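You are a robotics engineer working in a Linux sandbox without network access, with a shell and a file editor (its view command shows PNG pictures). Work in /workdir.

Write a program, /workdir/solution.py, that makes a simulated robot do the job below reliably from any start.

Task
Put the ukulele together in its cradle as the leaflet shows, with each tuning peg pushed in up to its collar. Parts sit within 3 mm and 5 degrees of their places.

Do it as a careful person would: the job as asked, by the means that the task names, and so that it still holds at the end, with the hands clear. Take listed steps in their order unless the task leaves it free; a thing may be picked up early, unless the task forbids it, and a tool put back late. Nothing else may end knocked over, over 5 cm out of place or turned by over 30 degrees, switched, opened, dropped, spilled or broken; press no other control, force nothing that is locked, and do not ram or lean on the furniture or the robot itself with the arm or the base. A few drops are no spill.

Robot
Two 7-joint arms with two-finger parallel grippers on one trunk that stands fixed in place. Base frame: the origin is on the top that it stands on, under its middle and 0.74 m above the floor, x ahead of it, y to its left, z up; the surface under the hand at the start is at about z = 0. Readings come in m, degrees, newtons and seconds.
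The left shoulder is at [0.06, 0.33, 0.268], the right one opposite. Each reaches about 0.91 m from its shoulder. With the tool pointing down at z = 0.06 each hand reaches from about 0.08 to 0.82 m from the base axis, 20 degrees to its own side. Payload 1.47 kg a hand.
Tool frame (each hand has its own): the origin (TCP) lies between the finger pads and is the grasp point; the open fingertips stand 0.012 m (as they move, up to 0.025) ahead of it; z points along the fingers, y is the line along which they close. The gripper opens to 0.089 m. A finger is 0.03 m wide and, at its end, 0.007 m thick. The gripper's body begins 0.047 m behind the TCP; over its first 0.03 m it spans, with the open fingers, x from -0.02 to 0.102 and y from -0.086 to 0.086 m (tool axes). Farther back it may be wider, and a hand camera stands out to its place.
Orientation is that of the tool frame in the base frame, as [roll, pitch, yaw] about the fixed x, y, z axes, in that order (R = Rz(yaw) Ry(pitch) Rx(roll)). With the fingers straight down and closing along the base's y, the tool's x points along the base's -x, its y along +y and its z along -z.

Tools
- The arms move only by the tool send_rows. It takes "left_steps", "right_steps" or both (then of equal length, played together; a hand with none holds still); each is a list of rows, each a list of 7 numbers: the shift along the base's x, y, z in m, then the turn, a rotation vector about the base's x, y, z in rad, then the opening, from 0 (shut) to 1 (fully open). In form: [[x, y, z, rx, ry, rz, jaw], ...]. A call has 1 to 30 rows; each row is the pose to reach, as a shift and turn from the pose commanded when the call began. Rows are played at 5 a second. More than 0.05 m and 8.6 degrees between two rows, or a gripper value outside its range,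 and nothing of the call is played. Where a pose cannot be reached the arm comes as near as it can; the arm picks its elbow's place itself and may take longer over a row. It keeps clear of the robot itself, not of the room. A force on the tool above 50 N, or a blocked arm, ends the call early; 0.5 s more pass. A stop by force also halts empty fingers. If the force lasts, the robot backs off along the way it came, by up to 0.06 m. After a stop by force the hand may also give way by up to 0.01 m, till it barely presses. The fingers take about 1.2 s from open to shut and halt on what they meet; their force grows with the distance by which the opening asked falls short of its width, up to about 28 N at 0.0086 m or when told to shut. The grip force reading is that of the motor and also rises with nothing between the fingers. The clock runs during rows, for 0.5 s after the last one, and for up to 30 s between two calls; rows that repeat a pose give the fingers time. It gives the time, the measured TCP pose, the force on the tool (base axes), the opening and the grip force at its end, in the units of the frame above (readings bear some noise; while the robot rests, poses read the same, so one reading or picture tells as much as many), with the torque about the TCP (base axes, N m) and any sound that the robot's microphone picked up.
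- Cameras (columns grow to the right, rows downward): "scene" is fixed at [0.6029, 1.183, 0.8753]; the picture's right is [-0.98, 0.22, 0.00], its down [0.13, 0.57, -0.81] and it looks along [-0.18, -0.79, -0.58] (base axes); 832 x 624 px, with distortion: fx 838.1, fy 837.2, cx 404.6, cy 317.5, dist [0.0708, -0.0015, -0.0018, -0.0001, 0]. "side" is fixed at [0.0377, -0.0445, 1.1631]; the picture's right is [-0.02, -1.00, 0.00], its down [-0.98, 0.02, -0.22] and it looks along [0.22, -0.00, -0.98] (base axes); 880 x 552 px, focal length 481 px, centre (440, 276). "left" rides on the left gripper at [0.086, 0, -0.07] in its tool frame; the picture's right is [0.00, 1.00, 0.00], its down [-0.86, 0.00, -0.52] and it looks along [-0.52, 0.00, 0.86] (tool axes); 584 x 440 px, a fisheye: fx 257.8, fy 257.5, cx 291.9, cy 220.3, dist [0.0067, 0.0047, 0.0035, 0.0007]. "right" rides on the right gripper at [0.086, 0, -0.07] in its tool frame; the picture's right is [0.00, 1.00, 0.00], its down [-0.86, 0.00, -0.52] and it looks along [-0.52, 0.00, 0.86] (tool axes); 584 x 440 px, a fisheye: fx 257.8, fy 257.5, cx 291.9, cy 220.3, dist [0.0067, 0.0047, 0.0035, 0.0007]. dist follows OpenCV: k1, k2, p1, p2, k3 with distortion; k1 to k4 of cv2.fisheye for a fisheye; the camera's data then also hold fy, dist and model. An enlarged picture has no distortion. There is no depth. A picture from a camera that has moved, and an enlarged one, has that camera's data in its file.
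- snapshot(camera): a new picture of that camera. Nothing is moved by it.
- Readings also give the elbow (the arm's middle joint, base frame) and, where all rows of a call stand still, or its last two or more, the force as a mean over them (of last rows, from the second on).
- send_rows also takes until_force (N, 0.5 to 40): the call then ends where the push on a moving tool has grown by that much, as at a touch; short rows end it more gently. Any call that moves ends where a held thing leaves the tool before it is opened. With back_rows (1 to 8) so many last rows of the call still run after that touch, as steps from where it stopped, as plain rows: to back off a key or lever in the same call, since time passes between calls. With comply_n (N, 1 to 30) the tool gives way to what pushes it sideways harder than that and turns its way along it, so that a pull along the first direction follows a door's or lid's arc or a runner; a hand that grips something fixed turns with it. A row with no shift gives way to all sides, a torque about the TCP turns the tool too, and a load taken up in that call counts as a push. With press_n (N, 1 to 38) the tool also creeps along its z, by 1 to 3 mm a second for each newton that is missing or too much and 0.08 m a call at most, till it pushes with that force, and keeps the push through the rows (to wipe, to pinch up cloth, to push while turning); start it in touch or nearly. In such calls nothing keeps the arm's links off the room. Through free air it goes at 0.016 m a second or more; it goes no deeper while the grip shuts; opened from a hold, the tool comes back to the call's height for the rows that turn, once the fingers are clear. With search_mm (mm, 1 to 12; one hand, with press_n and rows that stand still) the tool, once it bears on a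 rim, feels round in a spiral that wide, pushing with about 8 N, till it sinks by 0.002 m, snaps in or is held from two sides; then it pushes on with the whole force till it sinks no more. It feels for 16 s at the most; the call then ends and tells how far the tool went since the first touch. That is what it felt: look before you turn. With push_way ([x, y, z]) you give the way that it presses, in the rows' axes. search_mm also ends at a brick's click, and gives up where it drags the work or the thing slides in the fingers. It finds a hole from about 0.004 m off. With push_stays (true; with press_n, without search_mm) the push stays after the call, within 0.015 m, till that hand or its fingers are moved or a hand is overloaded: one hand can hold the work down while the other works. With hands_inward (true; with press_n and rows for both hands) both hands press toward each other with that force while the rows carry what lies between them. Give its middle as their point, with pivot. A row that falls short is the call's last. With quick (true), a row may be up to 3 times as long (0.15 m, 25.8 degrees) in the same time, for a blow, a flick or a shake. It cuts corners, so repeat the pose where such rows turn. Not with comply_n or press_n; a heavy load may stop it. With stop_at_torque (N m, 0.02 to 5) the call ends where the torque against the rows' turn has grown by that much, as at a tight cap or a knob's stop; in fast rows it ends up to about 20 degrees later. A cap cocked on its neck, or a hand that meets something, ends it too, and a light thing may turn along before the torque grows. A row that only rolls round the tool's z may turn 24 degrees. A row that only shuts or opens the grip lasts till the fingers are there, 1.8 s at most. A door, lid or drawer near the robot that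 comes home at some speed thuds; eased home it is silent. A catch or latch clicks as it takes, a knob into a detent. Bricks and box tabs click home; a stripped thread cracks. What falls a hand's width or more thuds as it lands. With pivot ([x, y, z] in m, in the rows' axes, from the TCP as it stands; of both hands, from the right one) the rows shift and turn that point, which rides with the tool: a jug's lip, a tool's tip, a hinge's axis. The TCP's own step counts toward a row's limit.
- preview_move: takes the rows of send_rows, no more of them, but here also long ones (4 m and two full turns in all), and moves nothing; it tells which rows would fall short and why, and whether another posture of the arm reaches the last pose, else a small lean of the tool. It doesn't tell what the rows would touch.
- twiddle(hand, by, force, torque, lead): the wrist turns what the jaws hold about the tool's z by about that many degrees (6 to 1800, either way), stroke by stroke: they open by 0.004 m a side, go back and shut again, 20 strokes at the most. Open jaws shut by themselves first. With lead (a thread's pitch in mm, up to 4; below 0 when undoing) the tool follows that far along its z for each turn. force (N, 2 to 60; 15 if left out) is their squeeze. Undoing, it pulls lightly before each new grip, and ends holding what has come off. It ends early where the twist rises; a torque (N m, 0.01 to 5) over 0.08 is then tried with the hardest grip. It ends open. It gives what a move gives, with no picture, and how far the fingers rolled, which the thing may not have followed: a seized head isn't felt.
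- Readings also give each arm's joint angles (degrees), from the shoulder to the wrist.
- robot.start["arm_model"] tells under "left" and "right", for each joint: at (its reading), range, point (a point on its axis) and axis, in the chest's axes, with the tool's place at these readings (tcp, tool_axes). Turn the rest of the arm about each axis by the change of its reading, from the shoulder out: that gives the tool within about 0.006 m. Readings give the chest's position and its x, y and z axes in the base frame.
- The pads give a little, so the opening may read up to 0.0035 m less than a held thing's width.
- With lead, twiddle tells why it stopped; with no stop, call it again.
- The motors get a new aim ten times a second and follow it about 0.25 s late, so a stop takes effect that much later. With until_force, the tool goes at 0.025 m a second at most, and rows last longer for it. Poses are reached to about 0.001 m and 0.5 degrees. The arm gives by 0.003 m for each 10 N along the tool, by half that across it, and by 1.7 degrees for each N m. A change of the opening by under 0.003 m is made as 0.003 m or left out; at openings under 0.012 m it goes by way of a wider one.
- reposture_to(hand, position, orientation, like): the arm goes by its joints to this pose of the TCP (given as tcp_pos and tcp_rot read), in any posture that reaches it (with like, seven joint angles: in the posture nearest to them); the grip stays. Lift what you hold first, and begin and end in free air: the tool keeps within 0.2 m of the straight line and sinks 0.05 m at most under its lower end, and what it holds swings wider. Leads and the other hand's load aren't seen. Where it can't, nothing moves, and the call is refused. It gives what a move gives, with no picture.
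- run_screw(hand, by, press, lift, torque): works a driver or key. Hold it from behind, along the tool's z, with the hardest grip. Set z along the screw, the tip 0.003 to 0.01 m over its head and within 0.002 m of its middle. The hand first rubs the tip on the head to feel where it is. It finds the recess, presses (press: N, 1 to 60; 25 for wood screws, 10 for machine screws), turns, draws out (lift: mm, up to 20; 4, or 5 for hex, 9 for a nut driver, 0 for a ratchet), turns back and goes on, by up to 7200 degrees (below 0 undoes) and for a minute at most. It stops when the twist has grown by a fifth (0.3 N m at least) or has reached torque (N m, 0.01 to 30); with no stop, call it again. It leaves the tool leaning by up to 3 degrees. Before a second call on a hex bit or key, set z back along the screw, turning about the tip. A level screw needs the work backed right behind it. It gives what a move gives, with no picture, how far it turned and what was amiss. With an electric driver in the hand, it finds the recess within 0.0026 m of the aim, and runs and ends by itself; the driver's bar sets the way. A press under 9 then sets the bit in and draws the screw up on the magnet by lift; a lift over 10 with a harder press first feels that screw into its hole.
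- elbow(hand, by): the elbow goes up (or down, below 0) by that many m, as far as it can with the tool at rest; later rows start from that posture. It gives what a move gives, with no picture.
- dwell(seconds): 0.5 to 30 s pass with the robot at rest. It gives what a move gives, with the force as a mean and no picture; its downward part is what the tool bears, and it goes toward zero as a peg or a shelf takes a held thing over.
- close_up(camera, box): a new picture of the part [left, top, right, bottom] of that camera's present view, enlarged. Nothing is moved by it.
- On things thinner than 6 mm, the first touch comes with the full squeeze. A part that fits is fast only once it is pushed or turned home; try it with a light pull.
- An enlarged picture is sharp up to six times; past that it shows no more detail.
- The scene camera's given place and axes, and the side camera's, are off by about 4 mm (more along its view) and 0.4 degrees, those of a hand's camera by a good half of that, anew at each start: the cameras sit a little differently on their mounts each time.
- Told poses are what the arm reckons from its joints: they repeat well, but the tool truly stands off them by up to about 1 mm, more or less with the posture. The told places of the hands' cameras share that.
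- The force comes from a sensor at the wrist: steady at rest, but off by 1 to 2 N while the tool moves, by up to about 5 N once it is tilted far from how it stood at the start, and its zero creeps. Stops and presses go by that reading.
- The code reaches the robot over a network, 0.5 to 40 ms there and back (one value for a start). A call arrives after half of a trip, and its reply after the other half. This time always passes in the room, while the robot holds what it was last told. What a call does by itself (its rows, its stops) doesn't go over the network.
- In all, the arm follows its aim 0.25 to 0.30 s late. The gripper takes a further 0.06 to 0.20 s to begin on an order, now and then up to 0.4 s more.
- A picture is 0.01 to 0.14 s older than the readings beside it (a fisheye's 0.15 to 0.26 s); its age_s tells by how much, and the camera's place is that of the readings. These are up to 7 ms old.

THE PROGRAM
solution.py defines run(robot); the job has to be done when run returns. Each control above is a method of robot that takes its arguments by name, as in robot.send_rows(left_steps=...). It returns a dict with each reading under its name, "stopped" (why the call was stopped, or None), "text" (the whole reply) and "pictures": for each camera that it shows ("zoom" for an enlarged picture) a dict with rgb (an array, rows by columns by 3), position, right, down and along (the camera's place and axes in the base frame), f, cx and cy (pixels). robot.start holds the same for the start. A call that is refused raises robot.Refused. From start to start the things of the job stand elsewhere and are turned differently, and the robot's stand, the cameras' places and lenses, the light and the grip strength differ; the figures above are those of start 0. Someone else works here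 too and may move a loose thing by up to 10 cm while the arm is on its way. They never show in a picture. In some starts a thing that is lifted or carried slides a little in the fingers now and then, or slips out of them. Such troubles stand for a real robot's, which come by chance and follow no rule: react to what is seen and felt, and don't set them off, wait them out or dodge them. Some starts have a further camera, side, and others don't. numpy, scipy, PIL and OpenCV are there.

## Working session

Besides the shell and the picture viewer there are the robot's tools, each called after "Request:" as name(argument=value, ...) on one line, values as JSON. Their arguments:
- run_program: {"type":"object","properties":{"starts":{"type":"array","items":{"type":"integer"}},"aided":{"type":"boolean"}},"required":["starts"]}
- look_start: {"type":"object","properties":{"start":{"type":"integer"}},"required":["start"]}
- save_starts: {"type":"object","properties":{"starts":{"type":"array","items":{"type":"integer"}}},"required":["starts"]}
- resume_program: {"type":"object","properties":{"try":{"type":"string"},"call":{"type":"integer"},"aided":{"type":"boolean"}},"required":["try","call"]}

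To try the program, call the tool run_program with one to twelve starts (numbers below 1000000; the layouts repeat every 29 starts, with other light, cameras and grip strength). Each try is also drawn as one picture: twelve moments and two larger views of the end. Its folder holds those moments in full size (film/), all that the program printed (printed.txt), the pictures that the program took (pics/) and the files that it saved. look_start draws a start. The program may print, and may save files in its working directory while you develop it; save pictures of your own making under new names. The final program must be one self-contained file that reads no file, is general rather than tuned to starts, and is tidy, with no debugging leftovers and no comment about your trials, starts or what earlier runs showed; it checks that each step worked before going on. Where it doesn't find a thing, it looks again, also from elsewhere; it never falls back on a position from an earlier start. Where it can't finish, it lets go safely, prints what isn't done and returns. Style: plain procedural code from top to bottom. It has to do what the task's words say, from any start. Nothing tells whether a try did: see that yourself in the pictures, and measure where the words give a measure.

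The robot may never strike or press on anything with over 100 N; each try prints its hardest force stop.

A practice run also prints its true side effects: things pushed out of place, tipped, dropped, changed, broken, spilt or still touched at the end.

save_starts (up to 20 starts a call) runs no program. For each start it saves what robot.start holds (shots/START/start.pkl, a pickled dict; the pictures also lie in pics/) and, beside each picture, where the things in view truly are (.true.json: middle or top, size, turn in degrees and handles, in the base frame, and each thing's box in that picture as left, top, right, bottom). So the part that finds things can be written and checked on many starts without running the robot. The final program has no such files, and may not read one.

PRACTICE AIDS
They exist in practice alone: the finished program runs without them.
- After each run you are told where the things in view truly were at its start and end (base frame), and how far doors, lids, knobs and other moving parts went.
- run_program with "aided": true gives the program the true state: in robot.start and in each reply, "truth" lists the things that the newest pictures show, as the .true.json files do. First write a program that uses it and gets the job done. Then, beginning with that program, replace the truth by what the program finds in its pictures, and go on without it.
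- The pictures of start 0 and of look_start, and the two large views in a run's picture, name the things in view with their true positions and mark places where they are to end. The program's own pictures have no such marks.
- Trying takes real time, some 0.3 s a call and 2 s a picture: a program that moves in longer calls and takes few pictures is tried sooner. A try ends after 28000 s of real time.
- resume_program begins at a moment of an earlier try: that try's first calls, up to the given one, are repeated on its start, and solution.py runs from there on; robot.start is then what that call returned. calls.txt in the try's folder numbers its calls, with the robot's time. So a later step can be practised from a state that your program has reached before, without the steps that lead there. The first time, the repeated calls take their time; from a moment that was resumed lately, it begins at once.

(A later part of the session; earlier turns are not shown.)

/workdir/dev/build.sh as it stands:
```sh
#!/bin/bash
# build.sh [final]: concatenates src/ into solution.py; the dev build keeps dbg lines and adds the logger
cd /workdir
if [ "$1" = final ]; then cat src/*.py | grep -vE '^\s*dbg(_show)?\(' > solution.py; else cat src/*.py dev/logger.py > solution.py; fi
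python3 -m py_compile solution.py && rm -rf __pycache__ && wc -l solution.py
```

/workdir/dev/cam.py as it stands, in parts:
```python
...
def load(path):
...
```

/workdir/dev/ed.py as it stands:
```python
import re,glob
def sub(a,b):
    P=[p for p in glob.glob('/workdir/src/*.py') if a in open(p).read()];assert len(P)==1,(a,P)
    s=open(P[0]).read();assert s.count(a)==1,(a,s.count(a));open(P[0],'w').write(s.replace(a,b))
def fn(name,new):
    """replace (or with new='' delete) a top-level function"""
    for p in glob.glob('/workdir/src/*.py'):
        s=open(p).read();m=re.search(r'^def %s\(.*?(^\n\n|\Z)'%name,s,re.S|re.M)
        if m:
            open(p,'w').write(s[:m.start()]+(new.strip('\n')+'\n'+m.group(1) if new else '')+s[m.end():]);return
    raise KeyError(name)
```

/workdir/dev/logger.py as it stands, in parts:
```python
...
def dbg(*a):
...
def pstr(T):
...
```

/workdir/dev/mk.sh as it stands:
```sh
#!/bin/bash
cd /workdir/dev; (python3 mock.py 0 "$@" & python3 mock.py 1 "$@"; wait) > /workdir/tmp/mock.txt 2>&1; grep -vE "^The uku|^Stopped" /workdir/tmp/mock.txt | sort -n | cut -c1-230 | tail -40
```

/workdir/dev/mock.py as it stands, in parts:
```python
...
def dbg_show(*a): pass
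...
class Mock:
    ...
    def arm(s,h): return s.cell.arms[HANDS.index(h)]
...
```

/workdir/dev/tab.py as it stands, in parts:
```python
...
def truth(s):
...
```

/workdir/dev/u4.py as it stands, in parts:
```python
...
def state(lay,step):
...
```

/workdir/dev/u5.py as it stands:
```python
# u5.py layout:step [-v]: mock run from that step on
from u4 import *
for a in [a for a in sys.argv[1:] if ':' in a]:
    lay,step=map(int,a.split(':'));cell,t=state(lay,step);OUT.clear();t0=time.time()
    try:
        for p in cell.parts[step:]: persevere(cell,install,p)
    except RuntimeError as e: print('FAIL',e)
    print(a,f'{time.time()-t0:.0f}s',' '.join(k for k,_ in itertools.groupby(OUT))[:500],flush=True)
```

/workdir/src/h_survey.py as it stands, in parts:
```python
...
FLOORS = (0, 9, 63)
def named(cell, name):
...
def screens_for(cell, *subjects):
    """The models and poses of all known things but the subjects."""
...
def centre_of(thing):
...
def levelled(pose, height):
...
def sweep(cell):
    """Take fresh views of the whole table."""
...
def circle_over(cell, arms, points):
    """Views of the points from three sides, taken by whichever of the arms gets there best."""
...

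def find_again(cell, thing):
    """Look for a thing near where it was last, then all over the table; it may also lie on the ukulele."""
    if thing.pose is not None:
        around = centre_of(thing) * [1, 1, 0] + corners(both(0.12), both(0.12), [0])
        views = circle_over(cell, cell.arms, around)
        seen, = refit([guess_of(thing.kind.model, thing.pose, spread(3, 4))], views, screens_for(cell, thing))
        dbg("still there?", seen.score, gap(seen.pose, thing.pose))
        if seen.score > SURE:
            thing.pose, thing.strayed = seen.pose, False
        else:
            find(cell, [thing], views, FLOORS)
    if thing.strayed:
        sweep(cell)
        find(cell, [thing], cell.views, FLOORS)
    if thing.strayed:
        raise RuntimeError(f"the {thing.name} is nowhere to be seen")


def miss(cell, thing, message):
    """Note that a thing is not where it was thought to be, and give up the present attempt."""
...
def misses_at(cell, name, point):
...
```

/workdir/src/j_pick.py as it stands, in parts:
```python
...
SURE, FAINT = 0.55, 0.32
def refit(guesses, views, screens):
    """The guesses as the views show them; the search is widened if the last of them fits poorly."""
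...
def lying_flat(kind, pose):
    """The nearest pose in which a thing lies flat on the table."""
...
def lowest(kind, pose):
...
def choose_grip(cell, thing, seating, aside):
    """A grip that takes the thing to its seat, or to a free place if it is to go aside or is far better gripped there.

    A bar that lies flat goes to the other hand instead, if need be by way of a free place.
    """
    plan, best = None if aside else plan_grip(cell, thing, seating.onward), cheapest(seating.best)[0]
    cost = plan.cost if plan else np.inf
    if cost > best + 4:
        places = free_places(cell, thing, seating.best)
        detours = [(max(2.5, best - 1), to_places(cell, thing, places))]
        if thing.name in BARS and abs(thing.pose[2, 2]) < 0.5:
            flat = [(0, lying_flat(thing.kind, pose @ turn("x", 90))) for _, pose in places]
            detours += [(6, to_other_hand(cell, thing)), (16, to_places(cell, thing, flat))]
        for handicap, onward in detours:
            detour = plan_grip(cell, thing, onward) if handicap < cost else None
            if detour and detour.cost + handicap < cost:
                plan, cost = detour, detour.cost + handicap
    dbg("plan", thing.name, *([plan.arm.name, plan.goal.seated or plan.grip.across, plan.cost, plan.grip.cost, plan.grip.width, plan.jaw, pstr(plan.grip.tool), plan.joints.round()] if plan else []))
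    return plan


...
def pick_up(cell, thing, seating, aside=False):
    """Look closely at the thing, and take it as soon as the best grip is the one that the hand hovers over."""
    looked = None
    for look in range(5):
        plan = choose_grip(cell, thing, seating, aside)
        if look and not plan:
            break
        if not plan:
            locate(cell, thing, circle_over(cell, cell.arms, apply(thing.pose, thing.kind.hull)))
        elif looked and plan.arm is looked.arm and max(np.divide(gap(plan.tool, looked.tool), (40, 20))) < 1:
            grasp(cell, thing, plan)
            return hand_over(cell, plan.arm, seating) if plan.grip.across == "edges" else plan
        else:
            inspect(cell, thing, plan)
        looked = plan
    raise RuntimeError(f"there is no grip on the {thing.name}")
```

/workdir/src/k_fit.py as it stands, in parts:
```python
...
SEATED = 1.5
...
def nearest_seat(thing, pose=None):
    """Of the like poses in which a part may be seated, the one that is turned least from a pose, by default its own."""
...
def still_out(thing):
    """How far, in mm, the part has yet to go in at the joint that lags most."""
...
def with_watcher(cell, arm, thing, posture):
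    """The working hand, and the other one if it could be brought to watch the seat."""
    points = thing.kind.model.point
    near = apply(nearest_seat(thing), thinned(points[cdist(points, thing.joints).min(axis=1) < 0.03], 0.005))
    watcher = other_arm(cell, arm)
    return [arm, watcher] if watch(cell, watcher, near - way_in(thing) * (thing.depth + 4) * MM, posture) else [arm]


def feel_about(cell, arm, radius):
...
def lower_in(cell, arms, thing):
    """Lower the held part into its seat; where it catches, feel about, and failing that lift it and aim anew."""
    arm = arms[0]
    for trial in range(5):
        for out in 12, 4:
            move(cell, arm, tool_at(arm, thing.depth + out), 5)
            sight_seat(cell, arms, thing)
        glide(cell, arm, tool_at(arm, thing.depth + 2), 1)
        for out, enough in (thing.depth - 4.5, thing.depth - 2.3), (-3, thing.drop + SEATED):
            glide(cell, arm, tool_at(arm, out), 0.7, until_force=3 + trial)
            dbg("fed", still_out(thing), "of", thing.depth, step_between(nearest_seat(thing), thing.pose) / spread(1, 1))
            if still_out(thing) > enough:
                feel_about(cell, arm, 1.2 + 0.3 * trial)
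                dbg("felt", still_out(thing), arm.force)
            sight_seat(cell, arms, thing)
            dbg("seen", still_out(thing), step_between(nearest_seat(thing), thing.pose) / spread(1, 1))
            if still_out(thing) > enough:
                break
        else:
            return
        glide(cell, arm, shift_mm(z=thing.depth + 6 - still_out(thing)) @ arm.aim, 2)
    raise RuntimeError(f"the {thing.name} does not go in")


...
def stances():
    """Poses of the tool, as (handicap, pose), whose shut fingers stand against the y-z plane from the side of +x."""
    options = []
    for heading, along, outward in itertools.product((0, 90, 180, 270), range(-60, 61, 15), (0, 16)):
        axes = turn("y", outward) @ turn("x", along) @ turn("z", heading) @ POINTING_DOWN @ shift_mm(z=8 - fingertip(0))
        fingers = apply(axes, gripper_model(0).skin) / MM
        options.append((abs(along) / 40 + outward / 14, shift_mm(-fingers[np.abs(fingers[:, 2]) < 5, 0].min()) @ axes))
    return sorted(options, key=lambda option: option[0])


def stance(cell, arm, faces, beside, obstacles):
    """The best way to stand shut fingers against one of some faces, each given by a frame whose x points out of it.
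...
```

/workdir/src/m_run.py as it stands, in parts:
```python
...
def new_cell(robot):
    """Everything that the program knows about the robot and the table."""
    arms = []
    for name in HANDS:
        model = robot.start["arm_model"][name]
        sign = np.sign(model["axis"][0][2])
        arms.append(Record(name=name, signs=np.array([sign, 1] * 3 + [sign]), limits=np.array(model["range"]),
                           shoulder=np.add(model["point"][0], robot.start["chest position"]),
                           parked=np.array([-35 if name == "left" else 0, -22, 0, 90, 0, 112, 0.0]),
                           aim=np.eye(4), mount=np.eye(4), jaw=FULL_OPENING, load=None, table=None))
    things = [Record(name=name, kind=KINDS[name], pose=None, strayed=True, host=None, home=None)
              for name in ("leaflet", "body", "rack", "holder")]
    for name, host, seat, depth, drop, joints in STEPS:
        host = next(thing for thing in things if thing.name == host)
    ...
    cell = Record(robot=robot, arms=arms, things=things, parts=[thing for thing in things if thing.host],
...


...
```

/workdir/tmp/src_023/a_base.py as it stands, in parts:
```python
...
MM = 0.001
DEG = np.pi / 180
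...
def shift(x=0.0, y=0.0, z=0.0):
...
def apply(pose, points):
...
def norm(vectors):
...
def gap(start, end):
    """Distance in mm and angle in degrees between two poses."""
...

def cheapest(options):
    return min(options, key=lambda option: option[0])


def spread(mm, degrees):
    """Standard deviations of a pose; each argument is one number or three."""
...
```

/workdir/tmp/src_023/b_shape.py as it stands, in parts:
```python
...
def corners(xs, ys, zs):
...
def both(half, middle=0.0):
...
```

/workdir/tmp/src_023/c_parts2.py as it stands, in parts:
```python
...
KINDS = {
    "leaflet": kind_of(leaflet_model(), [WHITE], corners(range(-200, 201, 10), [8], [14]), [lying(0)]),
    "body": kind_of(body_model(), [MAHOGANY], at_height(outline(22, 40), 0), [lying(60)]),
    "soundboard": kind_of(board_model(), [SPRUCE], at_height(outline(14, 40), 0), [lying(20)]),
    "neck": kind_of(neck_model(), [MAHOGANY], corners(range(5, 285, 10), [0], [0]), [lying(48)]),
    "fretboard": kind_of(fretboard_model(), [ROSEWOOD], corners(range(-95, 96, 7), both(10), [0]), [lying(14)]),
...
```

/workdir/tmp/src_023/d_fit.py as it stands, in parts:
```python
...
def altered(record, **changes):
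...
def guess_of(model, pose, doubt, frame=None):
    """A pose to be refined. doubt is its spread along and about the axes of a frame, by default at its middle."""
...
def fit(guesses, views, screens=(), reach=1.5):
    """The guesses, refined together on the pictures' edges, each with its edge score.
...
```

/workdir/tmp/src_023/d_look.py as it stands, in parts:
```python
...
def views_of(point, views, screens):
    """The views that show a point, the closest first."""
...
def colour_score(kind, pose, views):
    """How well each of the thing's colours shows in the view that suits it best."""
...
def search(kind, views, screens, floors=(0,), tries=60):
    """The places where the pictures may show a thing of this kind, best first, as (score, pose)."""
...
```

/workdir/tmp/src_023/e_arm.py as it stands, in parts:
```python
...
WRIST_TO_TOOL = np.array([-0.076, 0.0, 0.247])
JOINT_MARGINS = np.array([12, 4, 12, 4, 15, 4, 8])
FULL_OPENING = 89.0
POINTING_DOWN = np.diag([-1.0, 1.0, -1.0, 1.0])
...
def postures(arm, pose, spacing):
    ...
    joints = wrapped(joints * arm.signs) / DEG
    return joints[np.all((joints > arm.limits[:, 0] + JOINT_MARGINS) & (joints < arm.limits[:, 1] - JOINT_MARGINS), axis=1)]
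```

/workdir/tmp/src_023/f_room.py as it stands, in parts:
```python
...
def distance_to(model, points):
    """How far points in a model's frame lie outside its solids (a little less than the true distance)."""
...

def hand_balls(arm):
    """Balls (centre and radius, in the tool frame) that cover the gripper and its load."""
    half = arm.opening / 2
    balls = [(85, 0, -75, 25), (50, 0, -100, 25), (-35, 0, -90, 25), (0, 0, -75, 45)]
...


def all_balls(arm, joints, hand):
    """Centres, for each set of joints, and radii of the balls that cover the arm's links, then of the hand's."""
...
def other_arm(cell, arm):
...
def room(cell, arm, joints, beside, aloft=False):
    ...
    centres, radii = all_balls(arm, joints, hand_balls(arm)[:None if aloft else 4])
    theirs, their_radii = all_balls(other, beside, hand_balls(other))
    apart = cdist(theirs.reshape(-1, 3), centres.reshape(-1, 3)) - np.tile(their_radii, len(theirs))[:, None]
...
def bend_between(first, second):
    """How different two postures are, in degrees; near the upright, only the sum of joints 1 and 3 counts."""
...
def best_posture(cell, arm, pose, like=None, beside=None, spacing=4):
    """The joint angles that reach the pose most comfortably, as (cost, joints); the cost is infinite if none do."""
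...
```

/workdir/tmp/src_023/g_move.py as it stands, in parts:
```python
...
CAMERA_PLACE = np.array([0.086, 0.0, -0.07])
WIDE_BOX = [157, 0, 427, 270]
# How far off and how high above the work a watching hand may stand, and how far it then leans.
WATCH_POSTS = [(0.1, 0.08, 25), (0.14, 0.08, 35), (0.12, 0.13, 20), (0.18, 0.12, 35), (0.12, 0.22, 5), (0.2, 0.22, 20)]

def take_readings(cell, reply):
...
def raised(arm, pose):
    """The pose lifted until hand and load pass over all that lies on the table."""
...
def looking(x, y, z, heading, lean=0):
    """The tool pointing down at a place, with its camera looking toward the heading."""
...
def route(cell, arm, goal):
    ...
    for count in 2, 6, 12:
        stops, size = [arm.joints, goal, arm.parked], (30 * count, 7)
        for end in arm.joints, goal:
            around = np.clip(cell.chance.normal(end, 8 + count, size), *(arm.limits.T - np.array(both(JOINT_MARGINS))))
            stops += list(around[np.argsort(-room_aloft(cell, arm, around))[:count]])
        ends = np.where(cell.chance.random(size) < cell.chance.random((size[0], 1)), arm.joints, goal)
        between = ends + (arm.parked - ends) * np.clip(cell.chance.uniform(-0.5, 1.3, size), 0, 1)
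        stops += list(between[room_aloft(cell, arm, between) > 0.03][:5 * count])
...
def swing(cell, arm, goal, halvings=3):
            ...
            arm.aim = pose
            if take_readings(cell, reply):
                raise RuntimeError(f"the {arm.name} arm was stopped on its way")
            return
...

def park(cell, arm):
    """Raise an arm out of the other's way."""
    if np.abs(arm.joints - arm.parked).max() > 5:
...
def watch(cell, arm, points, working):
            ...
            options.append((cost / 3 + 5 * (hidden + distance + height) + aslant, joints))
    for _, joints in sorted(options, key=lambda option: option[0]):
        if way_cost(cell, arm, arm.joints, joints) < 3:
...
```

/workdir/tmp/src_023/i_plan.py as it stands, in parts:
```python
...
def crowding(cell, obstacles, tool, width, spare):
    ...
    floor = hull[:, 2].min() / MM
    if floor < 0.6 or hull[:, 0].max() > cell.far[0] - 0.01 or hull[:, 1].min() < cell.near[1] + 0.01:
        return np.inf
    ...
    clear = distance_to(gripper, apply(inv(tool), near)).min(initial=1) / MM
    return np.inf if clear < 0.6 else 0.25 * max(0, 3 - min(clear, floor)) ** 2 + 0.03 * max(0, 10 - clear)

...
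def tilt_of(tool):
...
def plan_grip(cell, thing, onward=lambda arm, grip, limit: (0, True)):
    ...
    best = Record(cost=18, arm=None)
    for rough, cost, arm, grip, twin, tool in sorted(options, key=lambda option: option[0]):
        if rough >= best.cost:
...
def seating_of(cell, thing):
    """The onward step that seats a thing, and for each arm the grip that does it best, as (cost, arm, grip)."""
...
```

```bash
cd /workdir/dev; cat > /tmp/e1.py <<'E'
from ed import *
sub("""    if floor < 0.6 or hull""","""    if floor < 0.3 or hull""")
sub("""0.25 * max(0, 3 - min(clear, floor)) ** 2 + 0.03 * max(0, 10 - clear)""","""0.25 * max(0, 3 - clear) ** 2 + 0.03 * max(0, 10 - clear) + 0.15 * max(0, 3 - floor)""")
fn('find','''
def could_rest(cell, kind, pose, screens):
    """Whether a thing could lie so: on the table or on something known, and not in the robot's stand or the leaflet."""
    middle, aloft = apply(pose, kind.middle), lowest(kind, pose) > 0.03
    barred = [(cell.stand, np.eye(4))] + [(each.kind.model, each.pose) for each in named(cell, "leaflet")]
    nearest, nearest_barred = (min((distance_to(model, apply(inv(place), middle)) for model, place in group), default=1)
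                               for group in (screens, barred))
    on_table = np.all((cell.near < middle[:2]) & (middle[:2] < cell.far))
    return on_table and -0.01 < nearest < (0.03 if aloft else np.inf) and nearest_barred > (0.03 if aloft else 0.008)


def find(cell, things, views, floors=(0,), least=0.35):
    """Give each of some like things a place where the views show such a thing; doubtful places get a closer look."""
    first, kind, screens = things[0], things[0].kind, screens_for(cell, *things)

    def rated(score, pose):
        return 0.1 * misses_at(cell, first.name, apply(pose, kind.middle)) - score, pose

    found = search(kind, views, screens, floors, tries=12 if kind.size > 0.13 else 60)
    found, checked = by_cost(rated(score, pose) for score, pose in found if could_rest(cell, kind, pose, screens)), []
    dbg("found", first.name, [(round(float(-cost), 2), (apply(pose, kind.middle) / MM).round().tolist()) for cost, pose in found[:len(things) + 2]])
    for cost, pose in found[:len(things) + 3]:
        if first.host and -0.6 < cost < -0.15 and sum(other < -0.6 for other, _ in checked) < len(things):
            with contextlib.suppress(RuntimeError):
                close = circle_over(cell, cell.arms, apply(pose, kind.hull))
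                seen = resting_pose(kind, pose, close, screens)
                cost, pose = rated(seen.score * colour_score(kind, seen.pose, close) ** 0.2, seen.pose)
                dbg("closer", seen.score, -cost, pstr(pose))
                dbg_show("closer", close, kind.model, pose, screens)
        if all(norm(apply(pose - other, kind.middle)) > 0.01 for _, other in checked):
            checked.append((cost, pose))
    for thing, (cost, pose) in zip(things, by_cost(checked)):
        if -cost > least:
            thing.pose, thing.strayed = pose if thing.host else levelled(pose, kind.lies[0][2, 3]), False
            guess = guess_of(kind.model, thing.pose, spread(2, 3) if thing.host else spread((3, 3, 0.2), (0.1, 0.1, 2)))
            thing.pose = fit([guess], views_of(centre_of(thing), views, ())[:5] or views, screens, 3)[0].pose
''')
sub('''def cheapest(options):
    return min(options, key=lambda option: option[0])
''','''def by_cost(options):
    """Options, each with its cost in front, from the cheapest to the dearest."""
    return sorted(options, key=lambda option: option[0])


def cheapest(options):
    return by_cost(options)[0]
''')
sub("for _, joints in sorted(options, key=lambda option: option[0]):","for _, joints in by_cost(options):")
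sub("for rough, cost, arm, grip, twin, tool in sorted(options, key=lambda option: option[0]):","for rough, cost, arm, grip, twin, tool in by_cost(options):")
sub("""    return sorted(options, key=lambda option: option[0])


def stance(""","""    return by_cost(options)


def stance(""")
fn('locate','''
def resting_pose(kind, pose, views, screens):
    """A loose thing's pose as a scored guess; unless the pictures speak against it, it lies flat on the table."""
    middle = pose @ shift(*kind.middle)
    levers = np.array([np.delete(np.ptp(kind.hull, axis=0), axis).max() / 2 for axis in range(3)])
    best, = refit([guess_of(kind.model, pose, spread(3, np.maximum(2.5, 3 * MM / levers / DEG)), middle)], views, screens)
    sunk = max(0, -lowest(kind, best.pose))
    options = [(50 * sunk - best.score, altered(best, pose=shift(z=sunk) @ best.pose))]
    for lie in kind.lies if lowest(kind, best.pose) < 0.005 and kind is not KINDS["peg"] else ():
        flat = lying_flat(kind, middle @ shift(z=-lie[2, 3]) @ lie @ shift(*-kind.middle))
        flat, = refit([guess_of(kind.model, flat, spread((3, 3, 0.3), (0.05, 0.05, 4)))], views, screens)
        options.append((-0.08 - flat.score, flat))
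    dbg("resting", np.array([each.score for _, each in options]))
    return cheapest(options)[1]


def locate(cell, thing, views):
    """Measure a loose thing, which has to be about where it was seen."""
    seen = resting_pose(thing.kind, thing.pose, views, screens_for(cell, thing))
    dbg("locate", thing.name, seen.score, pstr(seen.pose), "moved", gap(thing.pose, seen.pose))
    dbg_show("locate", views, thing.kind.model, seen.pose, screens_for(cell, thing))
    if seen.score < max(FAINT, SURE - 0.12 * misses_at(cell, thing.name, centre_of(thing))):
        miss(cell, thing, f"the {thing.name} is not where it was seen")
    thing.pose = seen.pose
''')
fn('find_again','''
def find_again(cell, thing):
    """Look for a thing where it was last, then round about, then all over the table; it may lie on the ukulele."""
    if thing.pose is not None:
        around = centre_of(thing) * [1, 1, 0] + corners(both(0.12), both(0.12), [0])
        views = circle_over(cell, cell.arms, around)
        seen, = refit([guess_of(thing.kind.model, thing.pose, spread(3, 4))], views, screens_for(cell, thing))
        dbg("still there?", seen.score, gap(seen.pose, thing.pose))
        if seen.score > SURE + 0.1 * misses_at(cell, thing.name, centre_of(thing)):
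            thing.pose, thing.strayed = seen.pose, False
        else:
            find(cell, [thing], views, FLOORS, SURE)
    if thing.strayed:
        sweep(cell)
        find(cell, [thing], list(cell.views), FLOORS)
    if thing.strayed:
        raise RuntimeError(f"the {thing.name} is nowhere to be seen")
''')
sub('''    raise RuntimeError(f"there is no grip on the {thing.name}")''','''    miss(cell, thing, f"there is no grip on the {thing.name}")''')
E
python /tmp/e1.py 2>&1 || PYTHONPATH=. python /tmp/e1.py; python lg.py 23 120 0 2000 | grep -n -B8 -A3 "stopped (right hand): .*force" | cut -c1-170 | tail -30
```

```text
Traceback (most recent call last):
  File "/tmp/e1.py", line 1, in <module>
    from ed import *
ModuleNotFoundError: No module named 'ed'
195-343 send r n12[-73.2 178.6 -118.8]  p[-136.3 -58.9 907.9] q[-46 -56 4 89 -6 -81 18] 
196-344 repo r like[-23 -39 2 90 -3 15 9]  p[310.1 -414.6 977.0] q[-22 -39 1 90 -5 15 10] 
197-345 repo r like[0 -22 0 90 0 112 0]  p[363.2 -329.5 512.5] q[1 -22 -1 90 -0 112 0] 
198-347 send r n3[0.0 0.0 0.0]  p[363.6 -329.7 512.6] q[1 -22 -1 90 -0 112 0] 
199-348 send r n3[0.0 0.0 0.0]  p[363.6 -329.8 512.5] q[1 -22 -1 90 -0 112 0] 
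200-349 repo r like[1 -66 -1 90 0 37 -81]  p[59.7 -338.2 966.9] q[91 -45 29 85 -111 95 -47] 
201-350 repo r like[31 -49 21 101 -51 51 -67]  p[228.5 -96.9 828.8] q[31 -49 21 102 -51 50 -67] 
202-351 repo r like[-30 -52 14 118 9 6 -88]  p[377.2 -340.9 836.2] q[-29 -52 14 118 6 6 -86] 
203:352 repo r like[-90 -56 7 134 68 -38 -107]  p[136.8 -569.3 826.6] q[-69 -57 10 129 46 -22 -99] stopped (right hand): the force on the tool passed
204-353 repo r like[0 -57 7 129 0 40 -39]  p[403.3 -271.5 618.2] q[1 -56 6 129 -1 40 -39] 
205-354 repo r like[0 -22 0 90 0 112 0]  p[363.6 -330.8 511.9] q[-1 -22 0 90 0 112 -0] 
206-356 send r n3[0.0 0.0 0.0]  p[363.7 -330.4 512.2] q[-1 -22 0 90 0 112 -0] 
207-357 send r n3[0.0 0.0 0.0]  p[363.7 -330.4 512.1] q[-1 -22 0 90 0 112 -0] 
208-358 repo r like[-10 -34 8 83 1 122 -5]  p[262.6 -310.3 588.1] q[-8 -34 8 84 1 122 -5] 
209-359 repo r like[-151 -61 0 90 0 112 -0]  p[-13.4 -372.5 647.8] q[-62 -49 15 83 -46 141 60] 
210:360 repo r like[-82 -49 -4 102 -3 85 12]  p[54.4 -571.3 633.6] q[-79 -52 -3 103 -7 88 16] stopped (right hand): the force on the tool passed
211-361 repo r like[-72 -56 12 90 -15 90 19]  p[142.4 -468.9 734.4] q[-71 -56 12 90 -16 90 20] 
212-362 repo r like[0 -22 0 90 0 112 0]  p[363.3 -330.0 511.8] q[-0 -22 0 90 0 112 -0] 
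213-364 send r n3[0.0 0.0 0.0]  p[363.1 -330.4 511.9] q[-0 -22 0 90 0 112 -0] 
```

```bash
cd /workdir/dev; cat > /tmp/s1.py <<'E'
import pickle,glob,numpy as np,collections
def bend(a,b):
    c=np.asarray(b)-a;return np.hypot(c[0]+c[2],np.linalg.norm(c*[.3,1,.3,1,1,1,1]))
bad=[];ok=[];meet=[];R=collections.Counter()
for f in sorted(glob.glob('/workdir/runs/02[1-3]_start*/log.pkl')):
    tag=f.split('/')[-2].replace('_start',':')
    for i,(n,k,r) in enumerate(pickle.load(open(f,'rb'))):
        if n=='reposture_to':
            if 'refused' in r: R[str(r['refused'])[:70]]+=1;meet.append((tag,i,k['hand'][0],'REF',np.round(k['like']).astype(int).tolist()));continue
            if r.get('stopped'): continue
            q=r[k['hand']+'_joint angles'];b=bend(k['like'],q)
            (bad if b>14 else ok).append((tag,i,k['hand'][0],np.round(k['like']).astype(int).tolist(),np.round(q).astype(int).tolist()))
        elif n=='send_rows' and 'refused' not in r and any(w in r.get('text','') for w in('would meet','short','blocked')):
            h='left' if 'left_steps' in k else 'right';meet.append((tag,i,h[0],[w for w in('would meet','short','blocked') if w in r['text']][0],np.round(r[h+'_joint angles']).astype(int).tolist()))
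print(len(ok),len(bad));[print(*b) for b in bad[:22]]
Q=np.array([o[3] for o in ok]);print(np.percentile(Q,[0,.5,2,98,99.5,100],axis=0).round())
print(R);seen=set()
for m in meet:
    if (m[0],m[1]//25) not in seen: seen.add((m[0],m[1]//25));print(*m)
E
python /tmp/s1.py | cut -c1-200 | head -60
```

```text
2672 5
023:116 1038 l [36, -1, -18, 129, 22, 58, 76] [-5, -1, 22, 129, 23, 58, 75]
023:116 1039 l [107, 0, -29, 141, 25, 4, 152] [26, 0, 52, 141, 28, 4, 150]
023:120 349 r [1, -66, -1, 90, 0, 37, -81] [91, -45, 29, 85, -111, 95, -47]
023:120 359 r [-151, -61, 0, 90, 0, 112, 0] [-62, -49, 15, 83, -46, 141, 60]
023:120 367 r [0, -66, 0, 110, 0, -67, -128] [-54, -59, -17, 111, 6, -65, -68]
[[-163.  -94.  -73.   30.  -51.  -91. -166.]
 [ -82.  -56.  -50.   44.  -33.  -50. -152.]
 [ -35.  -49.  -28.   59.  -19.   19. -146.]
 [  81.   53.   37.  167.   55.  112.  145.]
 [ 110.   59.   49.  172.  127.  113.  152.]
 [ 158.   67.   79.  177.  160.  141.  167.]]
Counter({'it found no way there; nothing moved': 30})
021:89 98 r REF [67, 42, -1, 70, 0, 68, -114]
021:89 100 r REF [67, 4, 9, 123, 2, 53, -44]
021:89 131 r REF [66, 42, 0, 70, 0, 68, -114]
021:89 164 r REF [66, 42, 0, 70, -1, 68, -113]
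022:91 564 r REF [98, -12, -9, 122, 78, -1, -125]
023:116 929 l REF [44, 42, 1, 31, 2, 89, 46]
023:117 109 r REF [85, -18, -17, 144, 74, -6, -9]
023:117 623 r would meet [-37, -26, 7, 174, 10, 62, 4]
023:117 627 r would meet [-18, -25, -16, 174, -1, 59, 12]
023:117 650 r blocked [34, -86, -61, 162, -34, 108, 67]
023:118 885 l REF [39, 34, 12, 84, 5, 71, 48]
023:120 340 r REF [-54, -57, 0, 88, -1, -83, 24]
023:120 1004 l REF [37, 35, 14, 84, 4, 72, 48]
023:124 292 r REF [87, -12, -22, 125, 80, -1, -87]
023:124 696 r REF [-42, -5, 13, 153, 51, 79, -63]
023:124 700 r REF [-42, -5, 13, 153, 51, 79, -63]
023:143 84 r REF [145, -58, -12, 90, -1, 105, -139]
```

```bash
cd /workdir/dev; export PYTHONPATH=/workdir/dev; cat > /tmp/e2.py <<'E'
from ed import *
sub("JOINT_MARGINS = np.array([12, 4, 12, 4, 15, 4, 8])\n","""# How far the joints stay from both ends of their ranges; upper arm and hand are kept from leaning far back.
JOINT_MARGINS = np.array([(12, -12), (66, -4), (12, -12), (4, -8), (15, -15), (55, -4), (8, -8)])
""")
sub("np.all((joints > arm.limits[:, 0] + JOINT_MARGINS) & (joints < arm.limits[:, 1] - JOINT_MARGINS), axis=1)","np.all((joints > arm.limits[:, 0]) & (joints < arm.limits[:, 1]), axis=1)")
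sub("*(arm.limits.T - np.array(both(JOINT_MARGINS))))","*arm.limits.T)")
sub("stops, size = [arm.joints, goal, arm.parked], (30 * count, 7)","stops, size = [arm.joints, goal, arm.resting], (30 * count, 7)")
sub("between = ends + (arm.parked - ends)","between = ends + (arm.resting - ends)")
sub('''            if take_readings(cell, reply):
                raise RuntimeError(f"the {arm.name} arm was stopped on its way")''','''            if take_readings(cell, reply) or bend_between(arm.joints, goal) > 40:
                raise RuntimeError(f"the {arm.name} arm did not keep to its way")''')
sub('''        arms.append(Record(name=name, signs=np.array([sign, 1] * 3 + [sign]), limits=np.array(model["range"]),
                           shoulder=np.add(model["point"][0], robot.start["chest position"]),
                           parked=np.array([-35 if name == "left" else 0, -22, 0, 90, 0, 112, 0.0]),
                           aim=np.eye(4), mount=np.eye(4), jaw=FULL_OPENING, load=None, table=None))''','''        resting = np.array([-35 if name == "left" else 0, -22, 0, 90, 0, 112, 0.0])
        arms.append(Record(name=name, signs=np.array([sign, 1] * 3 + [sign]), limits=model["range"] + JOINT_MARGINS,
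                           shoulder=np.add(model["point"][0], robot.start["chest position"]), resting=resting,
                           parked=resting, aim=np.eye(4), mount=np.eye(4), jaw=FULL_OPENING, load=None, table=None))''')
E
python /tmp/e2.py; cat > mock_extra.py <<'E'
def follow_neck(*a): pass
def measure_joint(cell,thing,views,guess=None):
    return 1
def find_again(cell,thing): thing.strayed=False
E
cat > /tmp/u6.py <<'E'
from u4 import *
import mock
from tab import truth
for lay in range(29):
    for t in truth(lay):
        for sy in(-.33,.33):
            r=np.hypot(t['centre'][0]-.06,t['centre'][1]-sy)
            if r<.21: print(lay,t['name'].split()[-1],'R' if sy<0 else 'L',round(r,3),t['centre'][:2],t['yaw'],end=' | ')
E
python /tmp/u6.py
```

```text
Traceback (most recent call last):
  File "/tmp/u6.py", line 1, in <module>
    from u4 import *
  File "/workdir/dev/u4.py", line 2, in <module>
    from mock import *
  File "/workdir/dev/mock.py", line 2, in <module>
    from t7 import *
  File "/workdir/dev/t7.py", line 1, in <module>
    from live import *
  File "/workdir/dev/live.py", line 4, in <module>
    from d7 import *
  File "/workdir/dev/d7.py", line 2, in <module>
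    from cam import *
  File "/workdir/dev/cam.py", line 1, in <module>
    import numpy as np, json, cv2, glob
ModuleNotFoundError: No module named 'cv2'
```

```bash
cd /workdir/dev; echo $PYTHONPATH; cp /tmp/u6.py u6.py; python u6.py
```

```text
0 ring R 0.131 [0.187, -0.296] 147.0 | 1 brace R 0.124 [0.12, -0.221] -90.0 | 1 guide R 0.107 [0.161, -0.364] -43.0 | 2 bridge R 0.153 [0.176, -0.231] -136.0 | 2 guide L 0.179 [0.153, 0.177] 1.0 | 3 ring R 0.148 [0.194, -0.392] -91.0 | 3 saddle R 0.147 [0.086, -0.185] 26.0 | 4 saddle R 0.114 [0.06, -0.216] -144.0 | 5 brace R 0.119 [0.173, -0.293] -6.0 | 6 guide R 0.136 [0.016, -0.201] -75.0 | 7 brace R 0.172 [0.191, -0.218] 3.0 | 8 brace R 0.178 [0.228, -0.271] -90.0 | 8 ring R 0.149 [0.072, -0.181] 130.0 | 9 brace R 0.179 [0.178, -0.196] -46.0 | 10 brace R 0.142 [0.171, -0.418] 156.0 | 10 bridge R 0.172 [0.113, -0.166] -146.0 | 10 guide L 0.165 [0.179, 0.215] -124.0 | 11 brace R 0.134 [0.078, -0.197] 174.0 | 14 ring R 0.142 [0.195, -0.287] 117.0 | 15 brace R 0.191 [0.203, -0.204] 90.0 | 15 ring R 0.108 [0.168, -0.331] -94.0 | 16 brace R 0.153 [0.168, -0.439] -24.0 | 16 bridge R 0.154 [0.158, -0.211] 159.0 | 17 brace R 0.192 [0.234, -0.249] -150.0 | 17 bridge R 0.161 [0.092, -0.172] -9.0 | 18 brace R 0.187 [0.194, -0.199] 158.0 | 18 ring R 0.18 [0.192, -0.453] 146.0 | 18 saddle L 0.194 [0.146, 0.156] -105.0 | 21 bridge R 0.191 [0.07, -0.139] -174.0 | 22 brace R 0.193 [0.238, -0.255] 14.0 | 22 guide R 0.094 [0.11, -0.25] 49.0 | 23 guide R 0.192 [0.249, -0.362] 70.0 | 24 brace R 0.158 [0.192, -0.417] 121.0 | 24 guide R 0.207 [0.267, -0.336] 1.0 | 25 bridge R 0.207 [0.24, -0.228] 45.0 | 26 brace R 0.191 [0.179, -0.479] -82.0 | 26 ring R 0.116 [0.176, -0.327] -51.0 | 26 bridge R 0.162 [0.166, -0.207] 35.0 | 27 brace R 0.174 [0.024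, -0.16] -173.0 | 28 bridge R 0.179 [0.196, -0.214] 12.0 | 28 guide L 0.205 [0.088, 0.127] 134.0 | 
```

```bash
cd /workdir/dev; cat > u6.py <<'E'
from u4 import *
for a in sys.argv[1:]:
    lay,step=map(int,a.split(':'));cell,t=state(lay,step);R=cell.arms[1];out=[]
    for P in R.resting,np.array([110,-15,0,50,0,0,0.]):
        R.parked=P;park(cell,R);p=choose_grip(cell,t,seating_of(cell,t),False)
        out.append(f"{p.arm.name[0]}{'' if p.goal.seated else '*'} {p.cost:.1f} tilt{tilt_of(p.tool):.0f} {p.joints.round().astype(int).tolist()}" if p else 'none')
    print(a,t.name[:6],' || '.join(out),flush=True)
E
(python u6.py 1:6 4:5 5:0 15:3 22:6 26:3 0:3 3:3 & python u6.py 6:6 11:0 1:0 10:0 16:0 3:5 8:3 14:3; wait) 2>&1 | cut -c1-200
```

```text
1:6 string l 9.8 tilt15 [64, 52, 19, 78, -4, 44, 124] || l 9.8 tilt15 [68, 51, 13, 78, 4, 44, 120]
4:5 saddle r* 14.2 tilt30 [124, -18, -19, 173, -18, 55, -4] || l 9.2 tilt15 [112, 26, -20, 124, -3, 20, -136]
6:6 string r* 14.3 tilt15 [-132, 102, -92, 172, 78, 112, -52] || l 5.4 tilt0 [98, 28, -3, 114, 3, 38, -72]
5:0 brace r 11.5 tilt30 [87, -21, -40, 173, -35, 57, -4] || l 6.4 tilt15 [87, 34, -9, 111, 23, 23, 144]
11:0 brace r 9.8 tilt15 [136, -47, -70, 173, -53, 61, 36] || l 5.3 tilt0 [117, 27, -29, 122, 22, 36, 156]
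15:3 rosett l* 8.8 tilt15 [71, 60, 9, 60, 7, 66, 68] || l* 8.1 tilt15 [71, 60, 9, 60, 7, 66, 68]
22:6 string r* 15.0 tilt30 [106, -38, -69, 173, -37, 64, 32] || l* 12.2 tilt30 [37, 40, 43, 121, 2, 12, 116]
1:0 brace r 11.1 tilt30 [35, -15, -6, 172, 17, 51, 16] || l 5.8 tilt0 [81, 33, 0, 107, 0, 40, 80]
26:3 rosett l* 7.9 tilt15 [63, 49, 17, 83, 1, 43, 112] || l* 7.9 tilt15 [63, 49, 17, 83, 1, 43, 112]
10:0 brace l 7.7 tilt15 [62, 70, 37, 53, -32, 53, 156] || l 7.5 tilt15 [73, 57, 7, 68, 4, 43, 140]
16:0 brace l 7.6 tilt15 [60, 70, 39, 53, -33, 53, 156] || l 7.4 tilt15 [67, 64, 21, 57, -12, 49, 148]
0:3 rosett l 5.7 tilt0 [56, 51, 30, 83, -29, 55, 136] || l 5.2 tilt0 [78, 46, 0, 84, 0, 50, 120]
3:5 saddle r* 14.2 tilt15 [144, -46, -68, 173, -57, 64, 16] || l 6.1 tilt0 [70, 26, 17, 119, -12, 37, -148]
3:3 rosett l* 6.3 tilt15 [66, 65, 19, 55, -5, 54, 120] || l* 5.4 tilt15 [70, 64, 11, 55, 5, 54, 116]
8:3 rosett r* 10.8 tilt30 [69, -10, 5, 168, 13, 52, 8] || l 3.6 tilt0 [87, 25, 1, 120, -1, 35, 144]
14:3 rosett l 4.8 tilt0 [60, 47, 22, 85, -21, 52, 116] || l 4.2 tilt0 [76, 46, 1, 84, -1, 50, 60]
```

```bash
cd /workdir/dev; sed -i 's/for P in R.resting,np.array(\[110,-15,0,50,0,0,0.\]):/for P in np.array([[110,10,-115,55,0,90,0.],[110,-9,-90,55,0,90,0.]]):/' u6.py; (python u6.py 4:5 5:0 22:6 3:5 & python u6.py 6:6 11:0 1:0 15:3; wait) 2>&1 | cut -c1-200
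```

```text
4:5 saddle l 9.2 tilt15 [112, 26, -20, 124, -3, 20, -136] || l 9.2 tilt15 [112, 26, -20, 124, -3, 20, -136]
6:6 string l 7.8 tilt15 [84, 26, 5, 119, 23, 34, -96] || l 5.4 tilt0 [98, 28, -3, 114, 3, 38, -72]
5:0 brace l 6.4 tilt15 [87, 34, -9, 111, 23, 23, 144] || l 6.4 tilt15 [87, 34, -9, 111, 23, 23, 144]
22:6 string l* 12.2 tilt30 [37, 40, 43, 121, 2, 12, 116] || l* 12.2 tilt30 [37, 40, 43, 121, 2, 12, 116]
11:0 brace l 6.2 tilt0 [117, 27, -29, 122, 22, 36, 156] || l 5.3 tilt0 [117, 27, -29, 122, 22, 36, 156]
3:5 saddle l 7.6 tilt0 [72, 23, 16, 123, -11, 35, -148] || l 6.1 tilt0 [70, 26, 17, 119, -12, 37, -148]
1:0 brace l 6.0 tilt15 [71, 35, 5, 103, 16, 47, 64] || l 5.8 tilt0 [81, 33, 0, 107, 0, 40, 80]
15:3 rosett l* 8.1 tilt15 [71, 60, 9, 60, 7, 66, 68] || l* 8.1 tilt15 [71, 60, 9, 60, 7, 66, 68]
```

```bash
cd /workdir/dev; cat > e1.py <<'E'
from ed import *
sub("(4, -8), (15, -15)","(4, -10), (15, -15)")
sub('''def park(cell, arm):
    """Raise an arm out of the other's way."""''','''def make_way_for(cell, thing):
    """Choose how the arms are parked: an arm turns its shoulder away from a thing that is close to its pedestal."""
    for arm in cell.arms:
        arm.parked = TUCKED if norm((centre_of(thing) - arm.shoulder)[:2]) < 0.19 else arm.resting


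def park(cell, arm):
    """Raise an arm out of the other's way."""''')
sub('''WIDE_BOX = [157, 0, 427, 270]
''','''WIDE_BOX = [157, 0, 427, 270]
TUCKED = np.array([110, -9, -90, 55, 0, 90, 0.0])
''')
sub('''    plan, best = None if aside else''','''    make_way_for(cell, thing)
    plan, best = None if aside else''')
sub('''    watcher = other_arm(cell, arm)
    return [arm, watcher]''','''    watcher = other_arm(cell, arm)
    make_way_for(cell, thing)
    park(cell, watcher)
    return [arm, watcher]''')
sub('''        for out, enough in (thing.depth - 4.5, thing.depth - 2.3), (-3, thing.drop + SEATED):''','''        for out, enough in (thing.depth - 4.5, thing.depth - 2.3), (-3, SEATED):''')
sub('''                dbg("felt", still_out(thing), arm.force)
''','''                dbg("felt", still_out(thing), arm.force)
            if thing.drop and still_out(thing) < enough:
                return
''')
E
python e1.py; ./build.sh; (python u5.py 22:6 & python u5.py 27:5; wait) 2>&1 | cut -c1-400
```

```text
2215 solution.py
22:6 74s str:l*e12 str:l4 fre:r4 peg:l*e7 peg:l9 /r9 /r5 peg:l*e6 peg:l8 /r8 peg:r*e10 peg:r5 <the left arm cannot reach @ examine/circle_over/travel/balk> peg:r*e6 peg:r5
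27:5 145s sad:r*e8 sad:r*e3 sad:l*s14 sad:r4 str:l5 fre:r3 peg:l*e7 peg:l4 /r6 peg:l*s4 peg:l4 /r8 /r5 peg:l*e6 peg:l3 /r6 peg:r6
```

```bash
cd /workdir/dev; grep -vE "^The uku|^Stopped" ../tmp/mock.txt | cut -c1-260 | head; for s in 116 118 129; do grep -E " plan " ../runs/023_start$s/dbg.txt | awk '{printf "%s:%s:%s:%s ", substr($3,1,3),substr($4,1,1),substr($5,1,1),$6}' | cut -c1-700; echo; done; (python u5.py 22:8 -v | grep -B7 -A3 TROUBLE | cut -c1-200 | head -30 & python mock.py 0 27; wait)
```

```text
0 1018s 659 bra:r2 bri:l*s4 nec:l2 sou:l5 ros:l5 bri:l4 sad:r5 str:l6 fre:r3 peg:l*e6 peg:l4 /r6 peg:l*s5 peg:l4 /r8 /r5 peg:r6 <the left arm has no clear way @ start_peg/stand_against/travel/fly/route/route/balk> peg:r6 peg:r5
1 1124s 632 bra:r10 ros:l*s2 nec:l2 sou:l4 ros:l2 bri:r3 sad:r*e5 sad:l*s15 sad:l5 str:l9 fre:r4 peg:r10 /l8 peg:r13 /l8 peg:r8 /l7 peg:r6
3 1045s 626 bra:r2 nec:l2 sou:l3 ros:l*s6 ros:l3 bri:r4 sad:r9 str:l4 fre:r3 peg:l*e7 peg:l4 /r6 peg:r*e10 peg:l5 /r8 /r5 peg:r6 peg:r5
2 1320s 641 bra:r4 ros:l*s3 sad:l*s5 nec:l2 sou:l5 ros:l2 bri:l8 sad:r5 str:l8 fre:r3 peg:l4 /r6 peg:l*s5 peg:l5 /r8 /r5 peg:r6 peg:r*e11 peg:r4
5 498s 601 bra:r11 ros:l*s4 nec:l2 sou:l3 ros:r3 bri:r2 sad:r5 str:l6 fre:r3 peg:l4 /r6 peg:l*s5 peg:l4 /r8 /r5 peg:r6 peg:r5
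4 366s 614 bra:r3 ros:l*s3 nec:l2 sou:l3 ros:l3 bri:r4 sad:r14 str:l4 fre:r3 peg:l4 /r6 peg:r*s6 peg:l6 /r8 /r5 peg:r6 peg:r5
7 249s 606 bra:l6 nec:l2 sou:l4 ros:r2 bri:r3 sad:r15 str:l4 fre:r3 peg:l4 /r6 peg:l*s5 peg:l4 /r8 /r5 peg:r*e8 peg:l4 /r6 peg:r6
6 294s 595 bra:l4 nec:l2 sou:l5 ros:r1 bri:r6 sad:r7 str:r12 fre:r4 peg:r11 /l8 peg:r13 /l8 peg:r8 /l7 peg:l*e8 peg:l5 /r7
9 118s 604 bra:l4 str:r*s4 nec:l2 sou:l4 ros:r2 bri:r2 sad:r4 str:r5 fre:r3 peg:l4 /r6 peg:r*e12 peg:l5 /r8 /r5 peg:r6 peg:r5
8 187s 643 bra:l4 bri:l*s4 str:l*s5 nec:l2 sou:l4 ros:r8 bri:l4 sad:l6 str:l4 fre:l3 peg:r11 /l8 peg:r13 /l8 peg:r8 /l7 peg:l*e8 peg:l5 /r7
bra:r:T:1.88 bra:r:T:1.87 bri:l:s:5.93 bri:l:s:4.03 nec:l:T:2.58 nec:l:T:2.16 sou:l:T:7.01 sou:l:T:6.49 ros:l:s:6.73 ros:l:T:5.15 bri:l:T:5.05 bri:l:T:4.62 sad:r:T:5.98 sad:r:T:5.24 str:g:l:True str:g:l:True fre:r:T:3.46 fre:r:T:3.06 peg:r:T:8.49 peg:r:T:8.26 peg:l:T:5.04 peg:l:e:9.63 peg:l:e:7.38 peg:l:T:6.15 peg:l:T:6.33 peg:r:T:7.87 peg:l:T:5.99 peg:l:T:5.27 peg:r:T:7.57 peg:r:T:7.28 peg::: peg::: peg::: peg::: peg:l:T:3.95 peg:l:T:3.15 

bra:r:T:4.23 bra:r:T:4.06 ros:l:s:2.18 ros:l:s:2.8 sad:l:s:5.99 sad:l:s:5.67 nec:l:T:2.57 nec:l:T:2.15 sou:l:T:6.22 sou:l:T:5.83 ros:l:T:2.46 ros:l:T:2.06 bri:l:T:8.59 bri:l:T:7.94 sad:l:T:4.69 sad:l:T:4.28 str:g:l:True str:g:l:True fre:r:T:3.43 fre:r:T:3.03 peg:r:T:8.63 peg:r:T:8.49 peg:l:T:6.47 peg:l:T:4.99 peg:r:e:8.39 peg:r:e:13.26 peg:r:T:4.54 peg:r:T:4.45 peg:r:T:7.51 peg:l:T:5.76 peg:l:T:5.25 ros:r:T:4.99 ros:r:T:4.88 ros:r:T:4.9 ros:r:T:4.38 

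bra:l:T:4.06 bra:l:T:3.51 ros:l:s:4.01 ros:l:s:3.55 nec:l:T:2.71 nec:l:T:2.3 sou:l:T:6.17 sou:l:T:5.79 ros:l:T:3.19 ros:l:T:2.87 bri:r:T:5.06 bri:r:T:4.7 sad:r:T:6.01 sad:r:T:5.11 str:g:l:True str:g:l:True str:g:l:True fre:r:T:3.61 fre:r:T:3.21 peg:r:e:8.2 peg:r:e:8.36 peg:l:T:4.83 peg:l:T:4.99 peg:r:s:7.8 peg:r:s:7.43 peg:l:T:5.36 peg:l:T:6.12 peg:l:T:5.48 peg:l:T:3.69 peg:r:T:7.79 peg:r:T:7.18 peg::: peg::: peg::: peg:l:T:5.17 peg::: 

held 1 [0.0, -0.0, -0.0, 0.0, 0.0, 0.0]
stance left 3.66 [12.54, -8.11, 14.04][-180.0, 30.0, -90.0] [113.0, 12.0, -35.0, 131.0, 54.0, 15.0, 120.0]
seen 19.5 [19.5, 0.0, 0.0, -0.0, -0.0, 0.0]
seen 12.5 [12.5, 0.0, 0.0, -0.0, -0.0, 0.0]
stance right 1.45 [15.0, 0.0, 16.21][180.0, 0.0, -0.0] [27.0, -20.0, -5.0, 154.0, -2.0, 47.0, 24.0]
stance left 2.07 [12.54, -8.11, 14.04][-180.0, 30.0, -90.0] [113.0, 12.0, -35.0, 131.0, 54.0, 15.0, 120.0]
astray 0.0 0.0
TROUBLE the left arm cannot reach @ install/examine/circle_over/travel/balk
examined peg True 0.0 [0.0, 0.0, 0.0, 0.0, 0.0, 0.0]
RESULT peg 0.0 [0.0, 0.0, 0.0, 0.0, 0.0, 0.0]
plan peg right ends 6.37 1.61 54.5 63.5 [-0.8, 3.0, 18.85][180.0, 0.0, 90.0] [-23.0, -7.0, 6.0, 165.0, 2.0, 22.0, -112.0]
Stopped, because the rosette is not home. Not fitted: rosette, bridge, saddle, string guide, fretboard, peg, peg, peg, peg
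27 143s 455 bra:l5 ros:l*s3 nec:l2 sou:l4 ros:l2 <the rosette is not home @ install> ros:r1 <the rosette is not home @ install> ros:r1 <the rosette is not home @ install> ros:r1 <the rosette is not home @ install> ros:r1 <the rosette is not home @ install> ros:r1 <the rosette is not home @ install> ros:r1 <the rosette is not home @ install>
```

```bash
cd /workdir/dev; cat >> mock_extra.py <<'E'
_release=release
def release(cell,arm):
    t=arm.load;_release(cell,arm)
    if t.name!='peg' and gap(nearest_seat(t),t.pose)[0]<6: t.pose=nearest_seat(t)
E
cat > u7.py <<'E'
from u4 import *
cell,t=state(22,11)
for p in cell.parts[8:11]:
  c=centre_of(p);print(c.round(3))
  for arm in cell.arms:
    for side in (60,180,300):
        o=[]
        for veer,x,y in itertools.product((0,-25,25),*[(0,-.05,.05,-.14,.14)]*2):
            pose=looking(*c[:2]+(x,y),.26,side+veer);b=best_posture(cell,arm,pose);o.append((b[0]+abs(veer)/50+20*np.hypot(x,y),x,y,b[1],pose))
        o=cheapest(o);print(' ',arm.name,side,round(o[0],1),o[1:3],o[3].round(),round(best_posture(cell,arm,raised(arm,o[4]),None,other_arm(cell,arm).joints,.5)[0],1))
E
python u7.py
```

```text
[ 0.241 -0.207  0.049]
  left 60 0.0 (0, 0) [ 69.  18.   3.  89.  -1.  73. -48.] 0.0
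  left 180 0.0 (0, 0) [69. 18.  3. 89. -1. 73. 72.] 0.0
  left 300 0.5 (0, 0) [  73.   18.   -2.   89.    0.   73. -144.] 0.0
  right 60 2.0 (0.05, 0) [ 21. -44.   5. 148.   4.  76. 144.] 1.0
  right 180 1.9 (0.05, 0) [ 28. -44.   0. 148.   0.  76.  28.] 0.9
  right 300 1.9 (0.05, 0) [ 28. -44.   0. 148.   0.  76. -92.] 0.9
[ 0.241 -0.251  0.049]
  left 60 0.4 (0, 0) [ 74.  28.  -3.  75.   1.  78. -48.] 0.3
  left 180 0.4 (0, 0) [74. 28. -3. 75.  1. 78. 72.] 0.3
  left 300 0.9 (0, 0) [  77.   28.   -6.   75.    3.   78. -144.] 0.3
  right 60 2.0 (0.05, 0) [ 21. -48.  -1. 150.  -1.  78. 140.] 1.0
  right 180 2.0 (0.05, 0) [ 21. -48.  -1. 150.  -1.  78.  20.] 1.0
  right 300 2.0 (0.05, 0) [  21.  -48.   -1.  150.   -1.   78. -100.] 1.0
[ 0.299 -0.207  0.049]
  left 60 1.1 (0, 0.05) [ 63.  13.   1.  96.  -0.  72. -56.] 0.1
  left 180 1.1 (0, 0.05) [63. 13.  1. 96. -0. 72. 64.] 0.1
  left 300 1.6 (-0.05, 0) [  69.   18.    2.   88.   -1.   74. -144.] 0.1
  right 60 0.9 (0, 0) [ 21. -42.   5. 147.   3.  75. 144.] 0.9
  right 180 0.9 (0, 0) [ 29. -42.  -1. 147.  -1.  75.  28.] 0.9
  right 300 0.9 (0, 0) [ 29. -42.  -1. 147.  -1.  75. -92.] 0.9
```

```bash
cd /workdir/dev; cat > e1.py <<'E'
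from ed import *
sub('''def hand_balls(arm):
    """Balls (centre and radius, in the tool frame) that cover the gripper and its load."""
    half = arm.opening / 2''','''def hand_balls(arm, opened=False):
    """Balls (centre and radius, in the tool frame) that cover the gripper and its load."""
    half = (FULL_OPENING if opened else arm.opening) / 2''')
sub("all_balls(other, beside, hand_balls(other))","all_balls(other, beside, hand_balls(other, opened=beside is other.parked))")
E
python e1.py; ./build.sh; timeout 570 ./mk.sh 27 22 1 9
```

```text
2215 solution.py
1 143s 742 bra:l5 ros:l*s2 nec:l2 sou:l5 ros:l2 bri:r3 sad:r*e4 sad:l*s15 sad:l5 str:l9 fre:r4 peg:l*e7 peg:l9 /r9 /r5 peg:l*e6 peg:l8 /r8 peg:r*s6 peg:l5 /r6 peg:r6
9 126s 669 bra:l3 str:r*s4 nec:l2 sou:l4 ros:r2 bri:r2 sad:r4 str:r5 fre:r3 peg:l4 /r6 peg:r*e12 peg:l5 /r8 /r5 peg:l*e6 peg:l3 /r6 peg:r6
22 151s 750 bra:l4 bri:l*s3 sad:l*s6 nec:l2 sou:l4 ros:r4 bri:l4 sad:l5 str:l*e12 str:l4 fre:r4 peg:l*e7 peg:l9 /r9 /r5 peg:l*e6 peg:l8 /r8 peg:r*e10 peg:r5 peg:r*e6 peg:r5
27 214s 748 bra:l5 ros:l*s3 nec:l2 sou:l4 ros:l2 bri:r3 sad:r*e8 sad:r*e3 sad:l*s14 sad:r4 str:l5 fre:r3 peg:l*e7 peg:l4 /r6 peg:l*s4 peg:l4 /r8 /r5 peg:l*e6 peg:l3 /r6 peg:r6
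```

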